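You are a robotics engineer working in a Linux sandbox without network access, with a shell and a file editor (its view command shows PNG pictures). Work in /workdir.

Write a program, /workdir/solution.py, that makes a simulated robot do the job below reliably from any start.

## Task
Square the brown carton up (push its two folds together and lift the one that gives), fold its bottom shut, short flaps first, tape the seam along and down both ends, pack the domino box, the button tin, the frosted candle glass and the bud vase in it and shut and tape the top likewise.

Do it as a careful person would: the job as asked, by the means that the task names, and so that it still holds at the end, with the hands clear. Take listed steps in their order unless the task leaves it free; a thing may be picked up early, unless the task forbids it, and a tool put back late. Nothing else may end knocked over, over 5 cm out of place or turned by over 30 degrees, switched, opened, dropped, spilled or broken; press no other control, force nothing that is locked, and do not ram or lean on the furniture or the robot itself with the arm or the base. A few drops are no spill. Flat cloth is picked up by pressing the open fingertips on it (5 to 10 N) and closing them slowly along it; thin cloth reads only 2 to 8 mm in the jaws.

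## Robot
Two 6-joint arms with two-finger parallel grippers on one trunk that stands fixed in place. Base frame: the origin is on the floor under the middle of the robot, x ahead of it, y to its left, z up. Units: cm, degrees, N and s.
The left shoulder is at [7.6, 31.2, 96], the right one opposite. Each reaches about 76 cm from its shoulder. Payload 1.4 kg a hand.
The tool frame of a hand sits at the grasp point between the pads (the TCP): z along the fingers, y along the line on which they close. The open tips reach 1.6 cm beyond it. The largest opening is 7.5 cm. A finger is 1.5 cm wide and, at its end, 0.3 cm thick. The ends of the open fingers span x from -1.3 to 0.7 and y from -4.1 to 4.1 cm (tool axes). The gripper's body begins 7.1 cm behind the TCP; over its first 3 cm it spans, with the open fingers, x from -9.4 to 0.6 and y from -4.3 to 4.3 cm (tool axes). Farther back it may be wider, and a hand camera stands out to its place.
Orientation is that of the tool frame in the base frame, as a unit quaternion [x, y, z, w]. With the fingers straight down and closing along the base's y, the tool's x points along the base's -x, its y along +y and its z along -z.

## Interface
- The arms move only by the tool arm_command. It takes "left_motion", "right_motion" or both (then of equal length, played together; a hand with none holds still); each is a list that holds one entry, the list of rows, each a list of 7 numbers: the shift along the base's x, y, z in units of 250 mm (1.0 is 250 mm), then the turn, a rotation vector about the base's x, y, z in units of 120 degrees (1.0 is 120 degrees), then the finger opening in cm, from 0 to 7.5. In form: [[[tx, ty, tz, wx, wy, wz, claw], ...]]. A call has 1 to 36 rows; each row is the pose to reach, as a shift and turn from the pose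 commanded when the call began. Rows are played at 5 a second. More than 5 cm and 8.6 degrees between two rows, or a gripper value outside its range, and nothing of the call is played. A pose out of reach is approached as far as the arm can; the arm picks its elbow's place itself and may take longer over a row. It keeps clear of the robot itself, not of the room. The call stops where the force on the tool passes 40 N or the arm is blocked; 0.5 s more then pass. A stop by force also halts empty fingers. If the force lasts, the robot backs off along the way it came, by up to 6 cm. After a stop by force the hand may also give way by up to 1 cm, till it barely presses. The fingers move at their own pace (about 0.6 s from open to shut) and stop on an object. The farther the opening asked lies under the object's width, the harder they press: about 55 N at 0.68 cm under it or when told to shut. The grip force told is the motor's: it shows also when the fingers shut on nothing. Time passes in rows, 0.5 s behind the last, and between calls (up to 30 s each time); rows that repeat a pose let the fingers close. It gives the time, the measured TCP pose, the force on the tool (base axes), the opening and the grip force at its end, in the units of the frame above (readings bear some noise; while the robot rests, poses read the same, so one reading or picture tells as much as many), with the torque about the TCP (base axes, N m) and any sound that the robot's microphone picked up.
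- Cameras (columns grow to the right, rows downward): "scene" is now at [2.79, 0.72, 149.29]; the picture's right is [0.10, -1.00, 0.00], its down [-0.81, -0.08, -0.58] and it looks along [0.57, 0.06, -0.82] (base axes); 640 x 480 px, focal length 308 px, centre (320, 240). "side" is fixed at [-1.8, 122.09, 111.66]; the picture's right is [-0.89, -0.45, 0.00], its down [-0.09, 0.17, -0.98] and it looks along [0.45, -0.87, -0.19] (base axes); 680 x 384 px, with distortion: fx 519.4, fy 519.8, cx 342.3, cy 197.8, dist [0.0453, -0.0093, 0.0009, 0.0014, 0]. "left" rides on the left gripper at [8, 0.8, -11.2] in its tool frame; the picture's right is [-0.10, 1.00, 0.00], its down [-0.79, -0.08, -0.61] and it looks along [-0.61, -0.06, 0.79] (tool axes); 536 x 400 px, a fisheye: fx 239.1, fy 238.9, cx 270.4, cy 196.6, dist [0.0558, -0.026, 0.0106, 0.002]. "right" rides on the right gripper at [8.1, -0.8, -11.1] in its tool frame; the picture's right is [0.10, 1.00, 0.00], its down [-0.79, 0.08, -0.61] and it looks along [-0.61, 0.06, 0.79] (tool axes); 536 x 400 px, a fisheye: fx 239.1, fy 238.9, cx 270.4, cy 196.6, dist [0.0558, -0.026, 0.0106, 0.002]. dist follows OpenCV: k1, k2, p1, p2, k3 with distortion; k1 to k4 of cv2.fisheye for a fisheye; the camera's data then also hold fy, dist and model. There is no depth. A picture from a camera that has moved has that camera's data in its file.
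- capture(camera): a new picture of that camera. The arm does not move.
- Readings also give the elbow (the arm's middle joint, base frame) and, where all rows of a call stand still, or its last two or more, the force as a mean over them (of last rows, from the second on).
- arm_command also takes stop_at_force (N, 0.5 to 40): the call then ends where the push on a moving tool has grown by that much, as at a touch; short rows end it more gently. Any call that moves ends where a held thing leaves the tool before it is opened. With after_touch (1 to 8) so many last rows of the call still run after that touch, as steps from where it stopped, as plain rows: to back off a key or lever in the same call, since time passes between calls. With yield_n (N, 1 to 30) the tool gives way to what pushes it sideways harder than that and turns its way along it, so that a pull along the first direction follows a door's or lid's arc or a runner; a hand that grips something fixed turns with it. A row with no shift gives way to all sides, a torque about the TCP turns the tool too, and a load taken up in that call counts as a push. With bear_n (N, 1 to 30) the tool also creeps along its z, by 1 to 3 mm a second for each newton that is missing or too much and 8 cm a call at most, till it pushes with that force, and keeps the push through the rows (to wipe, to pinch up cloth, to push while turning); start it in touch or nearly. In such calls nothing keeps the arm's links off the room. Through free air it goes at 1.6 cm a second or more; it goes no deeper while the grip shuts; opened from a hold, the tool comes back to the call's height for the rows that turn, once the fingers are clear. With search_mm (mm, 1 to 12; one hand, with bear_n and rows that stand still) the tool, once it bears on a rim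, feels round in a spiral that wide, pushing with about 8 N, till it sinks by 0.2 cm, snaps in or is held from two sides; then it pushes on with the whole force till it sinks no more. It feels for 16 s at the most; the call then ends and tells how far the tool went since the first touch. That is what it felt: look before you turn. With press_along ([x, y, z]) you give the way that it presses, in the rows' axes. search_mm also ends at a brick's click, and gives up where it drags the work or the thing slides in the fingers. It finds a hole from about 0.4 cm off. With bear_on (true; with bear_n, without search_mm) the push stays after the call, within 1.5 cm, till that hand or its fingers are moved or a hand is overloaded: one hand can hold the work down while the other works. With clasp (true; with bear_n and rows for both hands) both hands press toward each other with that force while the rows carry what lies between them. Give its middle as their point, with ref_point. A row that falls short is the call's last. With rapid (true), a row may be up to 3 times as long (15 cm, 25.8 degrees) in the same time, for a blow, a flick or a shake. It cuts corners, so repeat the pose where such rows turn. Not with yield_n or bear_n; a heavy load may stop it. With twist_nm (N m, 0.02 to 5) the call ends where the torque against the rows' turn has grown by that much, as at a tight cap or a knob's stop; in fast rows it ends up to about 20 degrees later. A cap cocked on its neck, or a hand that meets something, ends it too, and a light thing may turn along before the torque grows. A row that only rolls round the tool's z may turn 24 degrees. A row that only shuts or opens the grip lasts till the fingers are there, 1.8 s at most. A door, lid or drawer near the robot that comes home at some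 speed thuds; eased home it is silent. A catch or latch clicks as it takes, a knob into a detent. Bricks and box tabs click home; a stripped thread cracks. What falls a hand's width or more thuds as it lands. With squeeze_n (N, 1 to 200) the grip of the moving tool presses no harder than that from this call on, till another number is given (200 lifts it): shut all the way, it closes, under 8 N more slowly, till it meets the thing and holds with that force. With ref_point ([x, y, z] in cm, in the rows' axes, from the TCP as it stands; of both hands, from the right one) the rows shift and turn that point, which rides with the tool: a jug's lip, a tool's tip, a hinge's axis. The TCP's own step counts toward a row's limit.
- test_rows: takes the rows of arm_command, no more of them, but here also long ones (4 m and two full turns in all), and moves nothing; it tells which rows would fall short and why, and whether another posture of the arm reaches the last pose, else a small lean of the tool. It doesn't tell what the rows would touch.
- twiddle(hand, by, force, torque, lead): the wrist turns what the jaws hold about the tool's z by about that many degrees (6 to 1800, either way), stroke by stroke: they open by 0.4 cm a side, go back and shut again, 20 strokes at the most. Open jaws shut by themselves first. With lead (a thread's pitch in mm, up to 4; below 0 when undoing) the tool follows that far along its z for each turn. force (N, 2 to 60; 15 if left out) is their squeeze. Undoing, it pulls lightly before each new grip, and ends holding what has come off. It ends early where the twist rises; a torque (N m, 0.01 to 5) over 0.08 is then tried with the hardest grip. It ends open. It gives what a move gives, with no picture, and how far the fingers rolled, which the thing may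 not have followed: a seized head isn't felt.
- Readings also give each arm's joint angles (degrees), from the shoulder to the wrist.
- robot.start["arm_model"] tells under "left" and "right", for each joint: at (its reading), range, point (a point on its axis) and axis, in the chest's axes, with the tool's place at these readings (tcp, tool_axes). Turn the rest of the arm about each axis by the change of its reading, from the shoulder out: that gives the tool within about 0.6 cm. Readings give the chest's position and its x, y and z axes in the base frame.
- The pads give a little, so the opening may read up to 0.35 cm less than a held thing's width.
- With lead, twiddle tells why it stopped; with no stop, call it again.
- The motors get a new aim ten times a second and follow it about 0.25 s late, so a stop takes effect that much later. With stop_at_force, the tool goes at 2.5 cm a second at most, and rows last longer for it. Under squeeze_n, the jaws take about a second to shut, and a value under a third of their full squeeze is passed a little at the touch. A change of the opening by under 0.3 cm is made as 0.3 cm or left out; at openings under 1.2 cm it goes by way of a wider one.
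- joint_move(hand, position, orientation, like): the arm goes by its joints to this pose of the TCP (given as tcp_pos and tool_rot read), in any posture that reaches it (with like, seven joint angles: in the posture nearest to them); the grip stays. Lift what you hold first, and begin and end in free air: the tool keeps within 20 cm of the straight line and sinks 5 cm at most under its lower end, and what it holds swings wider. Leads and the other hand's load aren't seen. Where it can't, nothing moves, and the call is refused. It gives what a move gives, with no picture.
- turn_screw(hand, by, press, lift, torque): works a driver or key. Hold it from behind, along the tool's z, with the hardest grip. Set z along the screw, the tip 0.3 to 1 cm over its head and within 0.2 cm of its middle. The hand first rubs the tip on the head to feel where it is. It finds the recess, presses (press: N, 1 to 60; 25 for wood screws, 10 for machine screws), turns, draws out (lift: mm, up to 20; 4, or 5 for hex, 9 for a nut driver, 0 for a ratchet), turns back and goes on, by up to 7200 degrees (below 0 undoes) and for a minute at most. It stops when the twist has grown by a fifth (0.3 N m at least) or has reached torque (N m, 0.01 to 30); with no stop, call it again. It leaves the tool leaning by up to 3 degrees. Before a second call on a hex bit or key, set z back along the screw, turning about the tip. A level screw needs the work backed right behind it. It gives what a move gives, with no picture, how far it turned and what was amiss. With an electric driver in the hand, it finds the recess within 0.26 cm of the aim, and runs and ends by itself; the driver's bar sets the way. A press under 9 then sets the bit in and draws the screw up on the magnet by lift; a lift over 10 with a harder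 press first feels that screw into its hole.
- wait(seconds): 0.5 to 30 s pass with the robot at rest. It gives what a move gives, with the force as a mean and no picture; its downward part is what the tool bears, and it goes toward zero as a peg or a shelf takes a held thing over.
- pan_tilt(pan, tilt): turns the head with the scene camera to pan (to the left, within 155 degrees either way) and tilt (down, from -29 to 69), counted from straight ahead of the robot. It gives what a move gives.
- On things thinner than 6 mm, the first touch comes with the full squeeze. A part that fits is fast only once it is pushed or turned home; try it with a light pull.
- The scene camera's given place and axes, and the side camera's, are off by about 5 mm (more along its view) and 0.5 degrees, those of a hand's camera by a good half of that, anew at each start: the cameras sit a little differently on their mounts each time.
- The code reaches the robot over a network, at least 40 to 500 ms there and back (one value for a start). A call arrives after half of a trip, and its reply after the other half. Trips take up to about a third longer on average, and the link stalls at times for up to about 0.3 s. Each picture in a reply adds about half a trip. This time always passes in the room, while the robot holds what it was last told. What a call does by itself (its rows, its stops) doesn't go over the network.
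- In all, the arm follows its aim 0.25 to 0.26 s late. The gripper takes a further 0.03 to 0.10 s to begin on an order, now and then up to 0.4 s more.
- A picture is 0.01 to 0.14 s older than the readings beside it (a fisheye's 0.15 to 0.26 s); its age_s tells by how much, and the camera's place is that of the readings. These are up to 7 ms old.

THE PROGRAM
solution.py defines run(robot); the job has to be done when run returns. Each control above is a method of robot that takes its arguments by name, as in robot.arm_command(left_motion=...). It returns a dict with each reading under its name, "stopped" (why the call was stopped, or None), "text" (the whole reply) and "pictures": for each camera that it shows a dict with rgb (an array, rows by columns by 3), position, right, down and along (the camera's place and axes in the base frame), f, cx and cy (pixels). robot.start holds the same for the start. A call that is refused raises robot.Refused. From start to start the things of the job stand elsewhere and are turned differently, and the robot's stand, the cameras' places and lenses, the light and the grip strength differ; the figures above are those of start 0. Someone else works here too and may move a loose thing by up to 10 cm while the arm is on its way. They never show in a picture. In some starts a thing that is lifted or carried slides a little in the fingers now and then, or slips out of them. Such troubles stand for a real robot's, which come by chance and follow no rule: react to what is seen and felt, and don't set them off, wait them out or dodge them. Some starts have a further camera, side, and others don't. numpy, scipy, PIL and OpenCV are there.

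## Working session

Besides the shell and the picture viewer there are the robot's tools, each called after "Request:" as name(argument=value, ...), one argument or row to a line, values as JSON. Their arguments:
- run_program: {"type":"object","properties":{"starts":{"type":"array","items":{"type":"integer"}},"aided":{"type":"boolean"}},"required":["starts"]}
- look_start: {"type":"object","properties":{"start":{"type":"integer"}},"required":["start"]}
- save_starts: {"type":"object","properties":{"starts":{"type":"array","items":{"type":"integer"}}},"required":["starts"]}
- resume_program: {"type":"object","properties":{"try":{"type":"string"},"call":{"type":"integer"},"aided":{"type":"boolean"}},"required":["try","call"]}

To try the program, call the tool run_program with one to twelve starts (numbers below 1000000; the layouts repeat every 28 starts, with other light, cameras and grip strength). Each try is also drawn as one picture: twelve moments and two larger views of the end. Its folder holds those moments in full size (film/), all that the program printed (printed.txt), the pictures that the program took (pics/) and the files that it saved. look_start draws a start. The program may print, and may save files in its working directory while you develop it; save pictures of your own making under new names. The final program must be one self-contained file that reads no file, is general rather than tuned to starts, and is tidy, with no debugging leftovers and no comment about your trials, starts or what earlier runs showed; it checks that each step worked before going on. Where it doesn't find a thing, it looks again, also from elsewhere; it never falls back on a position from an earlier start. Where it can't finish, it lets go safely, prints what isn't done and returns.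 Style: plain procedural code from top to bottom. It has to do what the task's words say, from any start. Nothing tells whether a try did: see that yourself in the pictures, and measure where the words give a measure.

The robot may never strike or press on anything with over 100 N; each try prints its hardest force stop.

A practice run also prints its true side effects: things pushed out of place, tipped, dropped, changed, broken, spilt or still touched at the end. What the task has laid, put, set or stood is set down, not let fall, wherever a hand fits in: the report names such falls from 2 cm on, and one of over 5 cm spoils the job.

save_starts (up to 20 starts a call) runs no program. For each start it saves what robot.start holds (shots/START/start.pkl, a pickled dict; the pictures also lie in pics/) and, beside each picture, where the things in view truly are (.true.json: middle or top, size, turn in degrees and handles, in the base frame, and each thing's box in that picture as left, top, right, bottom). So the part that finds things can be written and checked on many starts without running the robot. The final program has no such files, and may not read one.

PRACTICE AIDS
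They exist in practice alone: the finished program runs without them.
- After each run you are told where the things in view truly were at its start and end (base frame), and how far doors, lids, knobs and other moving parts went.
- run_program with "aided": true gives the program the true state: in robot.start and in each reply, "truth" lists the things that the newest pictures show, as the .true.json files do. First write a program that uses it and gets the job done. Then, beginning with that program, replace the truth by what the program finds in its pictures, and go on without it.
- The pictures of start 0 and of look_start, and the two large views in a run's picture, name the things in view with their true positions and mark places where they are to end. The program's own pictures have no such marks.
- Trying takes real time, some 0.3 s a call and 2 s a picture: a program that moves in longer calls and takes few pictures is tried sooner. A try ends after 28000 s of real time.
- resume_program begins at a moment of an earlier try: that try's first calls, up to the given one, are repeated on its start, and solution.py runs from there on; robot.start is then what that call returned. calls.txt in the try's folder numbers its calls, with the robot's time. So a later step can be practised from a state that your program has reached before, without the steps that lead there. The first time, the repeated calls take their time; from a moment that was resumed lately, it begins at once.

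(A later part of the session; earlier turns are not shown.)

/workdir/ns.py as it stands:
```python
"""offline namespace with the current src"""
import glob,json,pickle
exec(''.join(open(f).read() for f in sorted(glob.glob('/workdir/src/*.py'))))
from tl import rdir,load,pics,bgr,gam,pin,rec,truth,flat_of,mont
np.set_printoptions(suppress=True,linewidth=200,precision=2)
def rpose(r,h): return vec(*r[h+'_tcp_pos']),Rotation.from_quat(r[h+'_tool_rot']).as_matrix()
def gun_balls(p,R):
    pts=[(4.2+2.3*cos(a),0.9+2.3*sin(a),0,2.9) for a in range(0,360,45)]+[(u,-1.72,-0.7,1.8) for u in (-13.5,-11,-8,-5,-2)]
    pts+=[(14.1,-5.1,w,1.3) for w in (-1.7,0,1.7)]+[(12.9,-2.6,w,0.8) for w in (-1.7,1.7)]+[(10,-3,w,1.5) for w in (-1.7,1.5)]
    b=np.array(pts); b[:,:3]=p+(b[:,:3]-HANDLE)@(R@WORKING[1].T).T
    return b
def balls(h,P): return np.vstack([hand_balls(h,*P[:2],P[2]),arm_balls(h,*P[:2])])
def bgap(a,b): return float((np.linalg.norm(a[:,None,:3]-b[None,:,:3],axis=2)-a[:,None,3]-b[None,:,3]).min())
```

```bash
cd /workdir && cat dev/hooks.py; grep -v '^#' runs/113_start21/log.txt | cut -c1-200 | sed -n 120,200p
```

```text
# ================================================================ development hooks (not in the final program)
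import json, pickle, traceback
np.set_printoptions(suppress=True, linewidth=250, precision=1)
DEV = {'n': 0, 'truth': {}, 'fresh': {}}
_log = open('log.txt', 'w')
_print = print


def print(*a):
    _log.write(' '.join(('%.1f' % x) if isinstance(x, (float, np.floating)) else str(x) for x in a) + '\n')
    _log.flush()


def _note(r):
    if r.get('truth') is not None:
        DEV['fresh'] = {t['name']: t for t in r['truth']}
        DEV['truth'].update(DEV['fresh'])


_STATE = ('AIM', 'SENT', 'HEADING', 'LAG', 'WORLD', 'LOAD', 'EDGES', 'CARTON', 'PLACES', 'PACKED', 'GREEN', 'OFFSET', 'SIZE', 'TRIED', 'TAKEN', 'GUESSES', 'STEP')
STEP = {'done': 0, 'at': 0}
_call = call


def _keep():
    with open('rec.pkl', 'ab') as f:
        pickle.dump({'n': DEV['n'], 'aim': AIM, 'r': {k: v for k, v in LINK['reply'].items() if k != 'pictures'}, 'truth': DEV['truth'], 'fresh': list(DEV['fresh']),
                     'state': {k: globals()[k] for k in _STATE if k in globals()}}, f)


def call(name, **kw):
    r = _call(name, **kw)
    DEV['n'] += 1
    _note(r)
    if name == 'arm_command':
        s = '#%d t=%.0f' % (DEV['n'], r['time'])
        for h in SIDE:
            if h + '_motion' in kw:
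                p, R = pose(h)
                s += ' | %s %s e%s r%s F%s g%.2f' % (h[0].upper(), p, p - AIM[h][0], rotvec(R @ AIM[h][1].T).round(0), felt(h).round(0), opening(h))
        extra = [l[:150] for l in r['text'].split('\n') if not l.startswith(('left_', 'right_', 'time', 'chest', 'head', 'left joints', 'right joints', 'stop'))]
        print(s, (r['stopped'] or '')[:90], extra or '')
    else:
        print('#%d %s %s' % (DEV['n'], name, kw.get('camera', '')))
        _keep()
    return r


_move = move


def move(*a, **kw):
    try:
        return _move(*a, **kw)
    finally:
        _keep()


def mark(tag):
    print('MARK', tag, DEV['n'], 't=%.0f' % LINK['reply']['time'])
    _keep()


def angles(tag=''):
    T = DEV['fresh']
    if not T:
        return
    f = lambda n: '%.0f' % T['brown carton ' + n]['now'] if 'brown carton ' + n in T else '-'
    w = [('%.1f' % (T[n]['now'] if 'back' not in n else 180 - T[n]['now'])) for n in T if 'wall' in n][:1]
    b = true_box() if 'brown carton' in T and 'brown carton back wall' in T else None
    if not w:
        return
    print('   ', tag, 'wall', *w, 'bot', *[f(s + ' bottom flap') for s in ('front', 'back', 'left', 'right')], *(['top'] + [f(s + ' top flap') for s in ('front', 'back', 'left', 'right')] if CARTON.get('shut') else []),
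          *([b[0], b[1]] if b else []))


def true_box(near=0):
    T = DEV['truth']
    if 'brown carton back wall' not in T or 'brown carton' not in T:
        return None
    a, b = vec(*T['brown carton']['centre']), vec(*T['brown carton back wall']['centre'])
    return (a + b) / 2, near + wrap(bearing(b - a) - near, 180)


def tell(*names):
    for n, t in sorted(DEV['truth'].items()):
        if any(k in n + '$' for k in names):
            print('   ', n, *[('%s=%s' % (k[0], t[k])) for k in ('centre', 'yaw', 'tilt', 'now') if k in t])


def snap(camera):
    return call('capture', camera=camera)['pictures'][camera]


def dev_begin(robot):
    begin(robot)
    _note(robot.start)
    if RESUME:
        import base64
        e = pickle.loads(base64.b64decode(RESUME))
        DEV['n'] = e['n']
        DEV['truth'] = {**e['truth'], **DEV['truth']}
        if 'state' in e:
            for k, v in e['state'].items():
                if k in ('PACKED', 'OFFSET', 'GUESSES'):
                    globals()[k][:] = v
                elif k in globals():
                    globals()[k].update(v)
        STEP['at'] = 0
        for c in [CARTON] + GUESSES:
            if c:
                c['stance'] = next(s for s in (LYING, STANDING, ON_END) if np.allclose(s, c['stance']))
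        for h in SIDE:
            LOAD[h] = LOAD[h] if LOAD[h][0] else EMPTY


def wall(n):
    return vec(*DEV['truth']['brown carton' + n]['centre'])


def body():
    T = DEV['truth']
    if not all('brown carton' + n in T for n in ('', ' back wall', ' left wall', ' right wall')):
        return
    m = (wall('') + wall(' back wall')) / 2
    y = unit(wall(' back wall') - wall(''))
    fresh = [n for n in ('left', 'right') if 'brown carton %s wall' % n in DEV['fresh']]
    x = unit(m - wall(' left wall')) if 'right' not in fresh else unit(wall(' right wall') - m)
    print('    body', m, 'long', x.round(2).tolist(), 'across', y.round(2).tolist())


def roll_log(step, at, trim, words):
    print('ROLL', np.round(step, 1), '->', at, 'trim', trim, [words] if words else '')


_look = look


def look():
    shown = _look()
    T, out = DEV['fresh'], []
    for n in list(THINGS) + ['tall shaker', 'short shaker', 'tape gun']:
        t = T.get(n) or T.get('red ' + n)
        if n not in PACKED:
            e = '?' if not t or n not in WORLD else '%s%s' % ((WORLD[n][0][:2] - vec(*t['centre'][:2])).round(1).tolist(), '' if is_round(n) else ' %.0f' % wrap(WORLD[n][1] - t['yaw'], 360 if 'gun' in n else 180))
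            out.append('%s%s %s' % (n.split()[0 if 'shaker' in n else -1], '' if n in shown else ' UNSEEN', e))
    print('    look', '; '.join(out))
    return shown


_see_carton = see_carton
_fit_carton = fit_carton


def fit_carton(*a, **k):
    r = _fit_carton(*a, **k)
    DEV.setdefault('fits', []).append(r)
    return r


def see_carton():
    DEV['fits'] = []
    try:
        return _see_carton()
    finally:
        b = carton_error()
        print('    see', *['%.0f/%.2f' % f[:2] for f in DEV['fits'][:3]], '(%d)' % len(DEV['fits']), vec(*CARTON['mid']), 'turn', CARTON['turn'], 'shear', CARTON['shear'], 'flaps', np.round(CARTON['flaps']).tolist(),
              *(['ERR', *b] if b else []))
        if b:
            angles()


def carton_error():
    P = np.array([t['centre'] for n, t in DEV['fresh'].items() if 'carton' in n and 'inside' not in n])
    if len(P) < 3:
        return None
    M = carton_panels(carton_numbers())[0].mean(1)
    Q = M[np.linalg.norm(P[:, None] - M, axis=2).argmin(1)]
    p, q = (P - P.mean(0))[:, :2], (Q - Q.mean(0))[:, :2]
    return (Q - P).mean(0), np.degrees(np.arctan2((p[:, 0] * q[:, 1] - p[:, 1] * q[:, 0]).sum(), (p * q).sum())), 'max', np.linalg.norm(Q - P, axis=1).max()


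_insist = insist


def insist(tries, step, *a):
    STEP['at'] += 1
    if STEP['at'] <= STEP['done']:
        return True
    if STEP['at'] > DEV.get('last', 99):
        raise SystemError('stop')
    def logged(*a):
        mark('%d %s %s' % (STEP['at'], step.__name__, a[0] if a and isinstance(a[0], str) else ''))
        try:
            return step(*a)
        except Trouble as t:
            _print('%s t=%.0f: %s' % (step.__name__, LINK['reply']['time'], str(t)[:70]))
            print('IN', ' '.join('%s:%d' % (f.name, f.lineno) for f in traceback.extract_tb(t.__traceback__)[1:-2]))
            raise
    ok = _insist(tries, logged, *a)
    if ok:
        STEP['done'] = STEP['at']
    else:
        _print('GAVE UP', step.__name__)
    return ok


def guarded(job):
    def run(robot):
        try:
            job(robot)
        except Exception:
            print(traceback.format_exc())
            _print(traceback.format_exc().split('\n')[-2][-150:])
        finally:
            print('END', DEV['n'], 't=%.0f' % LINK['reply']['time'])
    return run
     wall 86.9 bot -1 -4 70 -0 [42.6 -3.2 86.6] -3.4
    push 66.5 14.1 5.5 0.0
     wall 87.0 bot -1 -4 71 -0 [42.7 -3.2 86.7] -3.3
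    push 67.3 15.6 5.4 0.0
IN open_carton:1596
Trouble: a flap is stuck
MARK 10 open_carton  158 t=317
    see 8718/0.96 9378/0.98 9289/0.98 (4) [43.2 -4.1 86.6] turn 1.3 shear -4.6 flaps [-29.0, 0.0, 40.0, -3.0] ERR [ 0.3  0.  -0.1] 0.3 max 1.9
     wall 84.9 bot -1 -4 40 -0
     wall 84.4 bot -2 2 40 -0 [43.5 -4.2 86.7] -3.4
     wall 84.6 bot -2 -6 42 -0 [42.5 -3.5 86.7] -4.9
IN open_carton:1596
Trouble: a flap was missed
MARK 10 open_carton  169 t=346
    see 9534/0.98 9272/0.96 9541/0.97 (3) [42.8 -3.4 86.6] turn 0.4 shear -4.6 flaps [-38.0, -2.0, 42.0, -3.0] ERR [ 0.5  0.1 -0.2] 0.4 max 2.6
     wall 84.6 bot -2 -4 42 -0
     wall 84.5 bot -2 2 42 -0 [43.  -3.5 86.7] -4.9
     wall 84.7 bot -2 -6 42 -0 [42.5 -3.1 86.7] -4.5
IN open_carton:1596
Trouble: a flap was missed
MARK 10 open_carton  180 t=374
    see 9591/0.98 9394/0.97 9589/0.98 (3) [42.8 -3.  86.6] turn 0.8 shear -4.6 flaps [-40.0, -2.0, 42.0, -2.0] ERR [ 0.3  0.1 -0. ] 0.4 max 0.4
     wall 84.7 bot -2 - 42 -0
     wall 84.5 bot -2 2 42 -0 [43.2 -3.1 86.7] -4.5
     wall 84.6 bot -2 -6 41 -0 [42.5 -3.3 86.7] -4.5
IN open_carton:1596
Trouble: a flap was missed
MARK 10 open_carton  191 t=402
    see 9599/0.98 9315/0.96 9604/0.98 (3) [42.8 -3.2 86.6] turn 0.8 shear -4.6 flaps [-40.0, -2.0, 42.0, -2.0] ERR [ 0.5  0.1 -0.2] 0.1 max 2.7
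     wall 84.6 bot -2 -4 41 -0
     wall 84.3 bot -2 2 41 -0 [43.1 -3.3 86.7] -4.1
     wall 84.6 bot -2 -7 42 -0 [42.4 -3.3 86.7] -4.5
IN open_carton:1596
Trouble: a flap was missed
MARK 10 open_carton  202 t=431
    see 9585/0.97 9285/0.96 9588/0.97 (3) [42.5 -3.1 86.6] turn 0.8 shear -4.2 flaps [-40.0, -1.0, 42.0, -2.0] ERR [ 0.4  0.2 -0.2] 0.4 max 2.7
     wall 84.6 bot -2 -4 42 -0
     wall 84.5 bot -2 2 42 -0 [42.8 -3.3 86.7] -4.1
     wall 84.5 bot -2 -6 42 -0 [42.4 -3.3 86.7] -4.5
IN open_carton:1596
Trouble: a flap was missed
MARK 10 open_carton  213 t=459
    see 9591/0.97 9293/0.95 9590/0.97 (3) [42.4 -3.2 86.6] turn 1.1 shear -5.0 flaps [-45.0, -1.0, 42.0, -2.0] ERR [ 0.4  0.1 -0.2] 0.4 max 2.9
     wall 84.5 bot -2 -4 42 -0
     wall 84.1 bot -2 2 42 -0 [42.8 -3.5 86.7] -4.1
     wall 84.6 bot -2 -6 42 -0 [42.4 -3.4 86.7] -4.5
IN open_carton:1596
Trouble: a flap was missed
MARK 10 open_carton  224 t=488
    see 9590/0.96 9294/0.96 9584/0.96 (3) [42.5 -3.2 86.6] turn 1.1 shear -5.0 flaps [-45.0, -1.0, 42.0, -3.0] ERR [ 0.4  0.1 -0.2] 0.7 max 2.9
     wall 84.5 bot -2 -4 42 -0
     wall 84.2 bot -2 2 42 -0 [42.9 -3.5 86.7] -3.7
     wall 84.7 bot -2 -6 42 -0 [42.5 -3.4 86.7] -4.8
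IN open_carton:1596
Trouble: a flap was missed
MARK 10 open_carton  235 t=517
    see 9590/0.97 9294/0.96 9593/0.96 (3) [42.6 -3.3 86.6] turn 1.1 shear -5.0 flaps [-46.0, -1.0, 42.0, -3.0] ERR [ 0.4  0.1 -0.2] 0.5 max 3.0
     wall 84.7 bot -2 -4 42 -0
     wall 84.3 bot -2 2 42 -0 [43.  -3.5 86.7] -4.1
     wall 84.5 bot -2 -6 42 -0 [42.5 -3.2 86.7] -4.9
IN open_carton:1596
Trouble: a flap was missed
MARK 10 open_carton  246 t=545
    see 9593/0.97 9310/0.97 9598/0.97 (3) [42.6 -3.1 86.6] turn 0.8 shear -5.0 flaps [-46.0, -1.0, 42.0, -3.0] ERR [ 0.5  0.1 -0.2] 0.6 max 3.0
     wall 84.5 bot -2 -4 42 -0
     wall 84.4 bot -2 2 42 -0 [43.  -3.3 86.7] -4.5
     wall 84.7 bot -2 -6 42 -0 [42.5 -3.1 86.7] -4.5
IN open_carton:1596
Trouble: a flap was missed
MARK 10 open_carton  257 t=574
    see 9599/0.98 9395/0.97 9593/0.98 (3) [42.6 -3.  86.6] turn 1.1 shear -5.0 flaps [-46.0, -2.0, 42.0, -3.0] ERR [ 0.5  0.1 -0.2] 0.3 max 3.0
     wall 84.7 bot -2 -4 42 -0
     wall 84.5 bot -2 2 42 -0 [43.  -3.2 86.7] -4.1
     wall 84.6 bot -2 -6 42 -0 [42.4 -3.1 86.7] -4.9
IN open_carton:1596
Trouble: a flap was missed
MARK 10 open_carton  268 t=601
    see 9599/0.97 9300/0.97 9594/0.97 (3) [42.5 -3.  86.6] turn 0.8 shear -4.6 flaps [-46.0, -2.0, 42.0, -3.0] ERR [ 0.4  0.1 -0.2] 0.3 max 3.0
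     wall 84.6 bot -2 -4 42 -0
     wall 84.4 bot -2 2 42 -0 [42.6 -3.2 86.7] -4.1
     wall 84.6 bot -2 -6 42 -0 [42.5 -3.6 86.8] -4.5
```

```bash
cd /workdir && for s in 9 10 13 15 26; do echo == $s; grep -v '^#' runs/113_start$s/log.txt | awk '/MARK bent/{f=1} /MARK 11/{f=0} f' | grep -E 'push|Trouble' | tr -s ' ' | tr '\n' ';'; echo; done; grep -n '^#13[3-9]\|^#14[0-9]\|^#15[0-9]' runs/113_start21/log.txt | cut -c1-200
```

```text
== 9
 push 23.7 2.5 5.8 0.0; push 35.1 2.6 6.0 0.0; push 44.4 2.9 6.0 0.0; push 51.7 3.6 6.0 0.0; push 53.3 4.9 6.0 0.0; push 55.7 6.2 5.9 0.0; push 68.3 6.1 5.9 0.0; push 87.2 5.2 5.5 0.0;
== 10
 push 22.0 2.7 5.5 0.0; push 30.3 3.2 5.5 0.0; push 34.6 4.2 5.5 0.0; push 40.6 5.0 5.4 0.0; push 44.4 6.1 5.3 0.1; push 53.3 6.5 5.5 0.0; push 60.3 7.1 5.3 0.0; push 64.3 8.2 5.3 0.1; push 77.8 8.0 5.0 0.3;
== 13

== 15
 push 18.0 3.3 5.6 0.0; push 24.9 3.9 5.6 0.0; push 31.4 4.6 5.4 0.0; push 34.3 5.8 5.3 0.0; push 45.0 6.0 5.5 0.0; push 48.5 7.1 5.4 0.0; push 58.2 7.4 5.4 0.0; push 63.4 8.3 5.3 0.1; push 67.3 9.3 5.2 0.2; push 80.0 9.2 5.1 0.3;
== 26
 push 24.3 2.4 6.0 0.0; push 37.3 2.3 6.2 0.0; push 45.8 2.8 6.3 0.0; push 52.3 3.5 6.4 0.0; push 58.2 4.3 6.4 0.0; push 63.5 5.1 6.3 0.0; push 68.5 6.1 5.9 0.0; push 75.5 6.7 5.7 0.0;
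222:#133 t=265 | L [ 34.5   3.2 105.4] e[ 0.1 -0.3  0.6] r[-2. -1. -1.] F[ 0.  0. -1.] g5.04  
225:#134 t=268 | L [ 43.6   8.6 103.9] e[-0.  -0.1 -0.4] r[ 1.  1. -1.] F[-0.  1.  1.] g7.49 | R [50.3 -2.5 98. ] e[-0.1  1.   1.6] r[ 3. -2.  1.] F[ 0. -1. -2.] g0.24  
226:#135 t=270 | L [43.6  8.7 97.1] e[-0.1 -0.  -0.2] r[0. 0. 0.] F[-0. -0.  0.] g7.49  
227:#136 t=273 | L [43.6  7.9 97.2] e[-0.1  0.2 -0.1] r[0. 0. 0.] F[ 0. -0. -0.] g2.03  
228:#137 t=276 | L [43.6  7.6 97.2] e[-0.1 -0.1 -0. ] r[-0.  0.  0.] F[ 0.  0. -0.] g0.28  
230:#138 t=278 | L [43.5  6.1 96.6] e[-0.2  0.  -0.5] r[-1.  1. -0.] F[0. 1. 1.] g0.28  
232:#139 t=279 | L [43.5  5.2 96. ] e[-0.2  0.2 -0.7] r[-0.  2. -0.] F[-0.  0.  2.] g0.28  
234:#140 t=280 | L [43.4  4.7 95.4] e[-0.3  0.4 -0.8] r[-0.  2. -0.] F[ 0. -0.  2.] g0.28  
236:#141 t=282 | L [43.4  4.1 94.7] e[-0.3  0.5 -1. ] r[-0.  3.  0.] F[ 0. -1.  3.] g0.28  
238:#142 t=285 | L [ 43.8   3.2 103.7] e[ 0.1 -0.2  0.2] r[-1. -1. -0.] F[-0.  1. -0.] g3.99  
240:#143 t=289 | L [46.  10.  97.2] e[-0.2  0.3 -1. ] r[1. 2. 0.] F[0. 0. 2.] g3.99 | R [50.4 -2.9 98.1] e[0.1 0.6 1.7] r[ 3. -2.  1.] F[ 0. -0. -3.] g0.24  
241:#144 t=290 | L [46.2  6.8 97.7] e[ 0.2  0.6 -0.2] r[ 1. -0.  1.] F[-0. -1. -0.] g3.99 | R [50.4 -2.9 98.1] e[0.1 0.6 1.6] r[ 3. -2.  1.] F[ 0. -0. -3.] g0.24  
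244:#145 t=291 | L [46.2  6.3 97.6] e[0.3 1.2 0.6] r[ 1. -0.  1.] F[ 0. -3. -3.] g3.95 | R [50.4 -2.9 98.1] e[0.2 0.6 1.6] r[ 3. -2.  1.] F[ 0. -0. -3.] g0.24  
247:#146 t=292 | L [46.2  6.  97.5] e[0.4 1.5 1. ] r[ 2. -1.  2.] F[ 1. -5. -4.] g3.95 | R [50.5 -2.9 98.1] e[0.2 0.6 1.6] r[ 3. -2.  1.] F[ 0. -0. -3.] g0.24  
250:#147 t=294 | L [46.1  5.3 96.9] e[0.5 1.1 1. ] r[ 1. -1.  2.] F[ 0. -4. -4.] g3.95 | R [50.5 -3.  98.1] e[0.2 0.5 1.6] r[ 3. -2.  1.] F[ 0. -0. -3.] g0.24  
253:#148 t=295 | L [46.2  5.2 96.7] e[0.6 1.4 1.9] r[ 1. -2.  2.] F[ 1. -6. -7.] g3.95 | R [50.4 -2.8 98.2] e[ 0.4 -0.4  1.3] r[ 1. -1. -0.] F[ 0.  2. -3.] g0.24  
256:#149 t=296 | L [46.1  4.5 96.3] e[0.8 0.9 2. ] r[ 0. -2.  2.] F[ 0. -5. -6.] g3.95 | R [50.7 -3.6 98. ] e[0.2 1.2 2.1] r[ 5. -2.  1.] F[ 0. -2. -4.] g0.24  
259:#150 t=298 | L [46.2  4.4 96.1] e[1.  0.8 3. ] r[-1. -3.  2.] F[ 1. -5. -9.] g3.88 | R [50.6 -3.2 98.2] e[ 0.6 -1.1  1.1] r[ 1. -1. -1.] F[ 0.  4. -4.] g0.24  
262:#151 t=299 | L [46.2  4.2 95.8] e[1.3 0.5 3.4] r[-2. -4.  2.] F[  1.  -5. -10.] g3.92 | R [50.9 -3.8 98. ] e[0.2 1.4 2.2] r[ 6. -2.  2.] F[ 0. -2. -4.] g0.24  
265:#152 t=301 | L [46.2  4.1 95.6] e[1.5 0.3 4.1] r[-3. -5.  2.] F[  1.  -6. -11.] g3.92 | R [50.6 -3.3 98.2] e[ 0.8 -1.7  0.9] r[-0. -0. -2.] F[ 0.  5. -4.] g0.24  
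268:#153 t=303 | L [46.3  3.9 95.4] e[ 1.9 -0.1  4.6] r[-4. -6.  1.] F[  1.  -6. -12.] g3.92 | R [51. -4. 98.] e[0.3 1.7 2.4] r[ 6. -2.  2.] F[ 0. -3. -4.] g0.24  
271:#154 t=305 | L [46.4  3.9 95.2] e[ 2.2 -0.4  5.4] r[-5. -7.  1.] F[  1.  -6. -14.] g3.92 | R [50.8 -3.4 98.2] e[ 1.1 -2.3  0.7] r[-1. -0. -3.] F[ 0.  7. -4.] g0.24  
274:#155 t=307 | L [46.4  3.8 95. ] e[ 2.6 -0.7  5.9] r[-6. -9.  1.] F[  0.  -6. -15.] g3.92 | R [51.  -4.1 97.9] e[0.2 2.2 2.5] r[ 7. -3.  2.] F[-0. -4. -4.] g0.24  
277:#156 t=309 | L [46.4  3.9 94.9] e[ 2.8 -1.   6.6] r[-7. -9.  1.] F[  1.  -6. -17.] g3.92 | R [50.8 -3.4 98.2] e[ 1.3 -2.8  0.4] r[-2.  0. -4.] F[ 0.  8. -4.] g0.24  
282:#157 t=313 | L [ 46.5   5.5 104.4] e[ 0.2 -0.1  0.4] r[-1. -1.  0.] F[-0. -0. -1.] g6.12 | R [ 49.4  -6.4 104.1] e[0.2 0.  0.1] r[-0. -1.  0.] F[-0.  0.  0.] g2.45  
283:#158 t=317 | L [ 29.7  41.8 105.8] e[-0.3 -0.2 -0.2] r[-1.  1. -0.] F[0. 0. 1.] g7.49 | R [ 30.4 -42.  106. ] e[ 0.4 -0.  -0. ] r[ 0. -1.  0.] F[-1. -0.  1.] g7.46  
285:#159 capture scene
```

```bash
cd /workdir && cat t10.py; cat slide.py; cat ev.py; ls runs/113_start21 runs/113_start21/film
```

```text
import sys; from ev import *
run=sys.argv[1]; ns_=[int(a) for a in sys.argv[2:]]
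seen=set()
for e in rec(run):
    n=e['n']
    if n in ns_ and n not in seen:
        seen.add(n); T=e['truth']
        print(n,'L',e['r']['left_tcp_pos'],'R',e['r']['right_tcp_pos'])
        for k in e['fresh']:
            if 'carton' in k and 'top' not in k and 'inside' not in k: print('   ',k[13:],T[k]['centre'],T[k].get('now'),T[k].get('yaw'),T[k].get('tilt'))
"""slide.py RUN n0 n1: how carton and left hand move during a stroke"""
import sys; from ev import *; from roll import true_roller
run,a,b=sys.argv[1],int(sys.argv[2]),int(sys.argv[3])
L={}
for l in open(rdir(run)+'/log.txt'):
    m=re.match(r'#(\d+) ',l)
    if m: n=int(m.group(1))
    if l.startswith('ROLL'): L[n]=re.sub(r'\s+',' ',l[5:l.index('trim')])+(' rip' if 'rip' in l else '')+(' snap' if 'snap' in l else '')
seen=set(); A0=None
for e in rec(run):
    n=e['n']
    if a<=n<=b and n not in seen:
        seen.add(n); T=e['truth']; restore(e); ns.LINK['reply']=e['r']
        f,k=vec(*T['brown carton']['centre']),vec(*T['brown carton back wall']['centre']); m=(f+k)/2
        t=CARTON['turn']+wrap(bearing(k-f)-CARTON['turn'],180)
        if A0 is None: A0,m0,t0,l0=rot(Z,t),m,t,ns.fingertips('left')
        r,Q,v=true_roller(T,rpose(e['r'],'right')[1])
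        print(n,'box',(A0.T@(m-m0))[:2].round(1),'%.0f'%(t-t0),'Ltip',(A0.T@(ns.fingertips('left')-l0)).round(1),'FL',(A0.T@ns.felt('left')).round(0),'FR',(A0.T@ns.felt('right',WORKING[1].T@(ROLLER-HANDLE))).round(0),'T',(rot(Z,t).T@(r-m)).round(1),L.get(n,''))
import ns,re; from ns import *
def caps(run,cam='scene'):
    d=rdir(run)
    nums=[int(m.group(1)) for m in re.finditer(r'#(\d+) capture '+cam,open(d+'/log.txt').read())]
    fs=[f for f in pics(run,cam) if '/000_' not in f][-len(nums):] if nums else []
    R={}
    for e in rec(run): R.setdefault(e['n'],e)
    return [(n,f,R[n]) for n,f in zip(nums,fs)]
def draw(raw,p,best,size=300):
    P=carton_panels(best)[0]; q=project(p,P.reshape(-1,3)); c=(q.min(0)+q.max(0))/2; h=max(np.ptp(q,axis=0))/2+14; k=size/2/h
    a=cv2.warpAffine(gam(bgr(raw['rgb']),0.75),np.column_stack([np.eye(2),h-c])*k,(size,size),flags=cv2.INTER_CUBIC)
    m=P.mean(1); v=dict(p,tints=a,f=p['f']*k,cx=(p['cx']-c[0]+h)*k,cy=(p['cy']-c[1]+h)*k)
    lab=paint(v,P[np.argsort(m[:,2]-np.linalg.norm(m-p['position'],axis=1))])
    a[:-1,:-1][(lab[1:,:-1]!=lab[:-1,:-1])|(lab[:-1,1:]!=lab[:-1,:-1])]=(255,0,0)
    return a
def restore(e):
    for k,v in e['state'].items():
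        if k in('PACKED','OFFSET','GUESSES'): getattr(ns,k)[:]=v
        elif hasattr(ns,k): getattr(ns,k).clear(); getattr(ns,k).update(v)
    for c in [CARTON]+GUESSES:
        if c: c['stance']=next(s for s in (LYING,STANDING,ON_END) if np.allclose(s,c['stance']))
runs/113_start21:
calls.txt
film
film.png
log.txt
pics
printed.txt
rec.pkl
solution.py

runs/113_start21/film:
00_0s.png
01_42s.png
02_108s.png
03_173s.png
04_201s.png
05_253s.png
06_317s.png
07_402s.png
08_488s.png
09_545s.png
10_631s.png
11_681s.png
```

```bash
cd /workdir && ./py t10.py 113_start21 143 147 150 156; ./py t10.py 113_start26 $(grep -A60 'MARK bent' runs/113_start26/log.txt | grep -B2 'push 68' | grep -o '^#[0-9]*' | tr -d '#')
```

```text
143 L [46.04, 9.98, 97.19] R [50.42, -2.9, 98.12]
     [34.6, -1.2, 86.9] None -88.0 91
    back bottom flap [50.2, -2.8, 95.5] -2.6 None None
    left bottom flap [41.9, 7.9, 95.0] 20.0 None None
    left wall [41.9, 9.2, 86.8] 81.8 None None
    back wall [49.9, -2.8, 86.6] 98.2 None None
    right bottom flap [42.7, -13.2, 95.3] -0.0 None None
    front bottom flap [34.7, -1.2, 95.8] -0.3 None None
147 L [46.13, 5.27, 96.87] R [50.51, -2.98, 98.1]
     [34.7, -3.0, 86.7] None -88.0 90
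    back bottom flap [50.3, -2.9, 95.5] -3.6 None None
    left bottom flap [42.1, 5.5, 94.0] 45.5 None None
    left wall [42.0, 8.2, 86.7] 88.5 None None
    back wall [50.0, -2.9, 86.6] 91.5 None None
    right bottom flap [42.7, -14.2, 95.1] -0.0 None None
    front bottom flap [34.7, -3.0, 95.5] -0.3 None None
150 L [46.2, 4.4, 96.08] R [50.57, -3.2, 98.16]
     [34.8, -3.0, 86.7] None -89.0 90
    back bottom flap [50.5, -3.4, 95.5] -3.9 None None
    left bottom flap [42.2, 4.8, 93.4] 56.2 None None
    left wall [42.3, 8.0, 86.6] 87.6 None None
    back wall [50.2, -3.4, 86.6] 92.4 None None
    right bottom flap [42.7, -14.4, 95.1] -0.0 None None
    front bottom flap [34.8, -3.0, 95.5] -0.3 None None
156 L [46.39, 3.91, 94.92] R [50.76, -3.37, 98.19]
     [35.0, -2.8, 86.7] None -90.0 90
    back bottom flap [50.7, -3.7, 95.5] -4.2 None None
    left bottom flap [42.6, 4.3, 92.6] 70.9 None None
    left wall [42.8, 7.9, 86.6] 87.0 None None
    back wall [50.4, -3.7, 86.6] 93.0 None None
    right bottom flap [42.6, -14.4, 95.1] -0.0 None None
    front bottom flap [35.0, -2.8, 95.5] -1.1 None None
137 L [46.27, 3.4, 95.03] R [50.89, -3.32, 97.13]
    back bottom flap [50.9, -3.6, 95.4] -3.3 None None
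    left bottom flap [42.8, 4.1, 92.9] 71.9 None None
    left wall [42.5, 7.8, 87.0] 88.6 None None
    back wall [50.2, -3.6, 86.6] 91.4 None None
    right bottom flap [43.0, -14.6, 95.5] -0.4 None None
    front bottom flap [35.3, -3.2, 96.4] -0.6 None None
```

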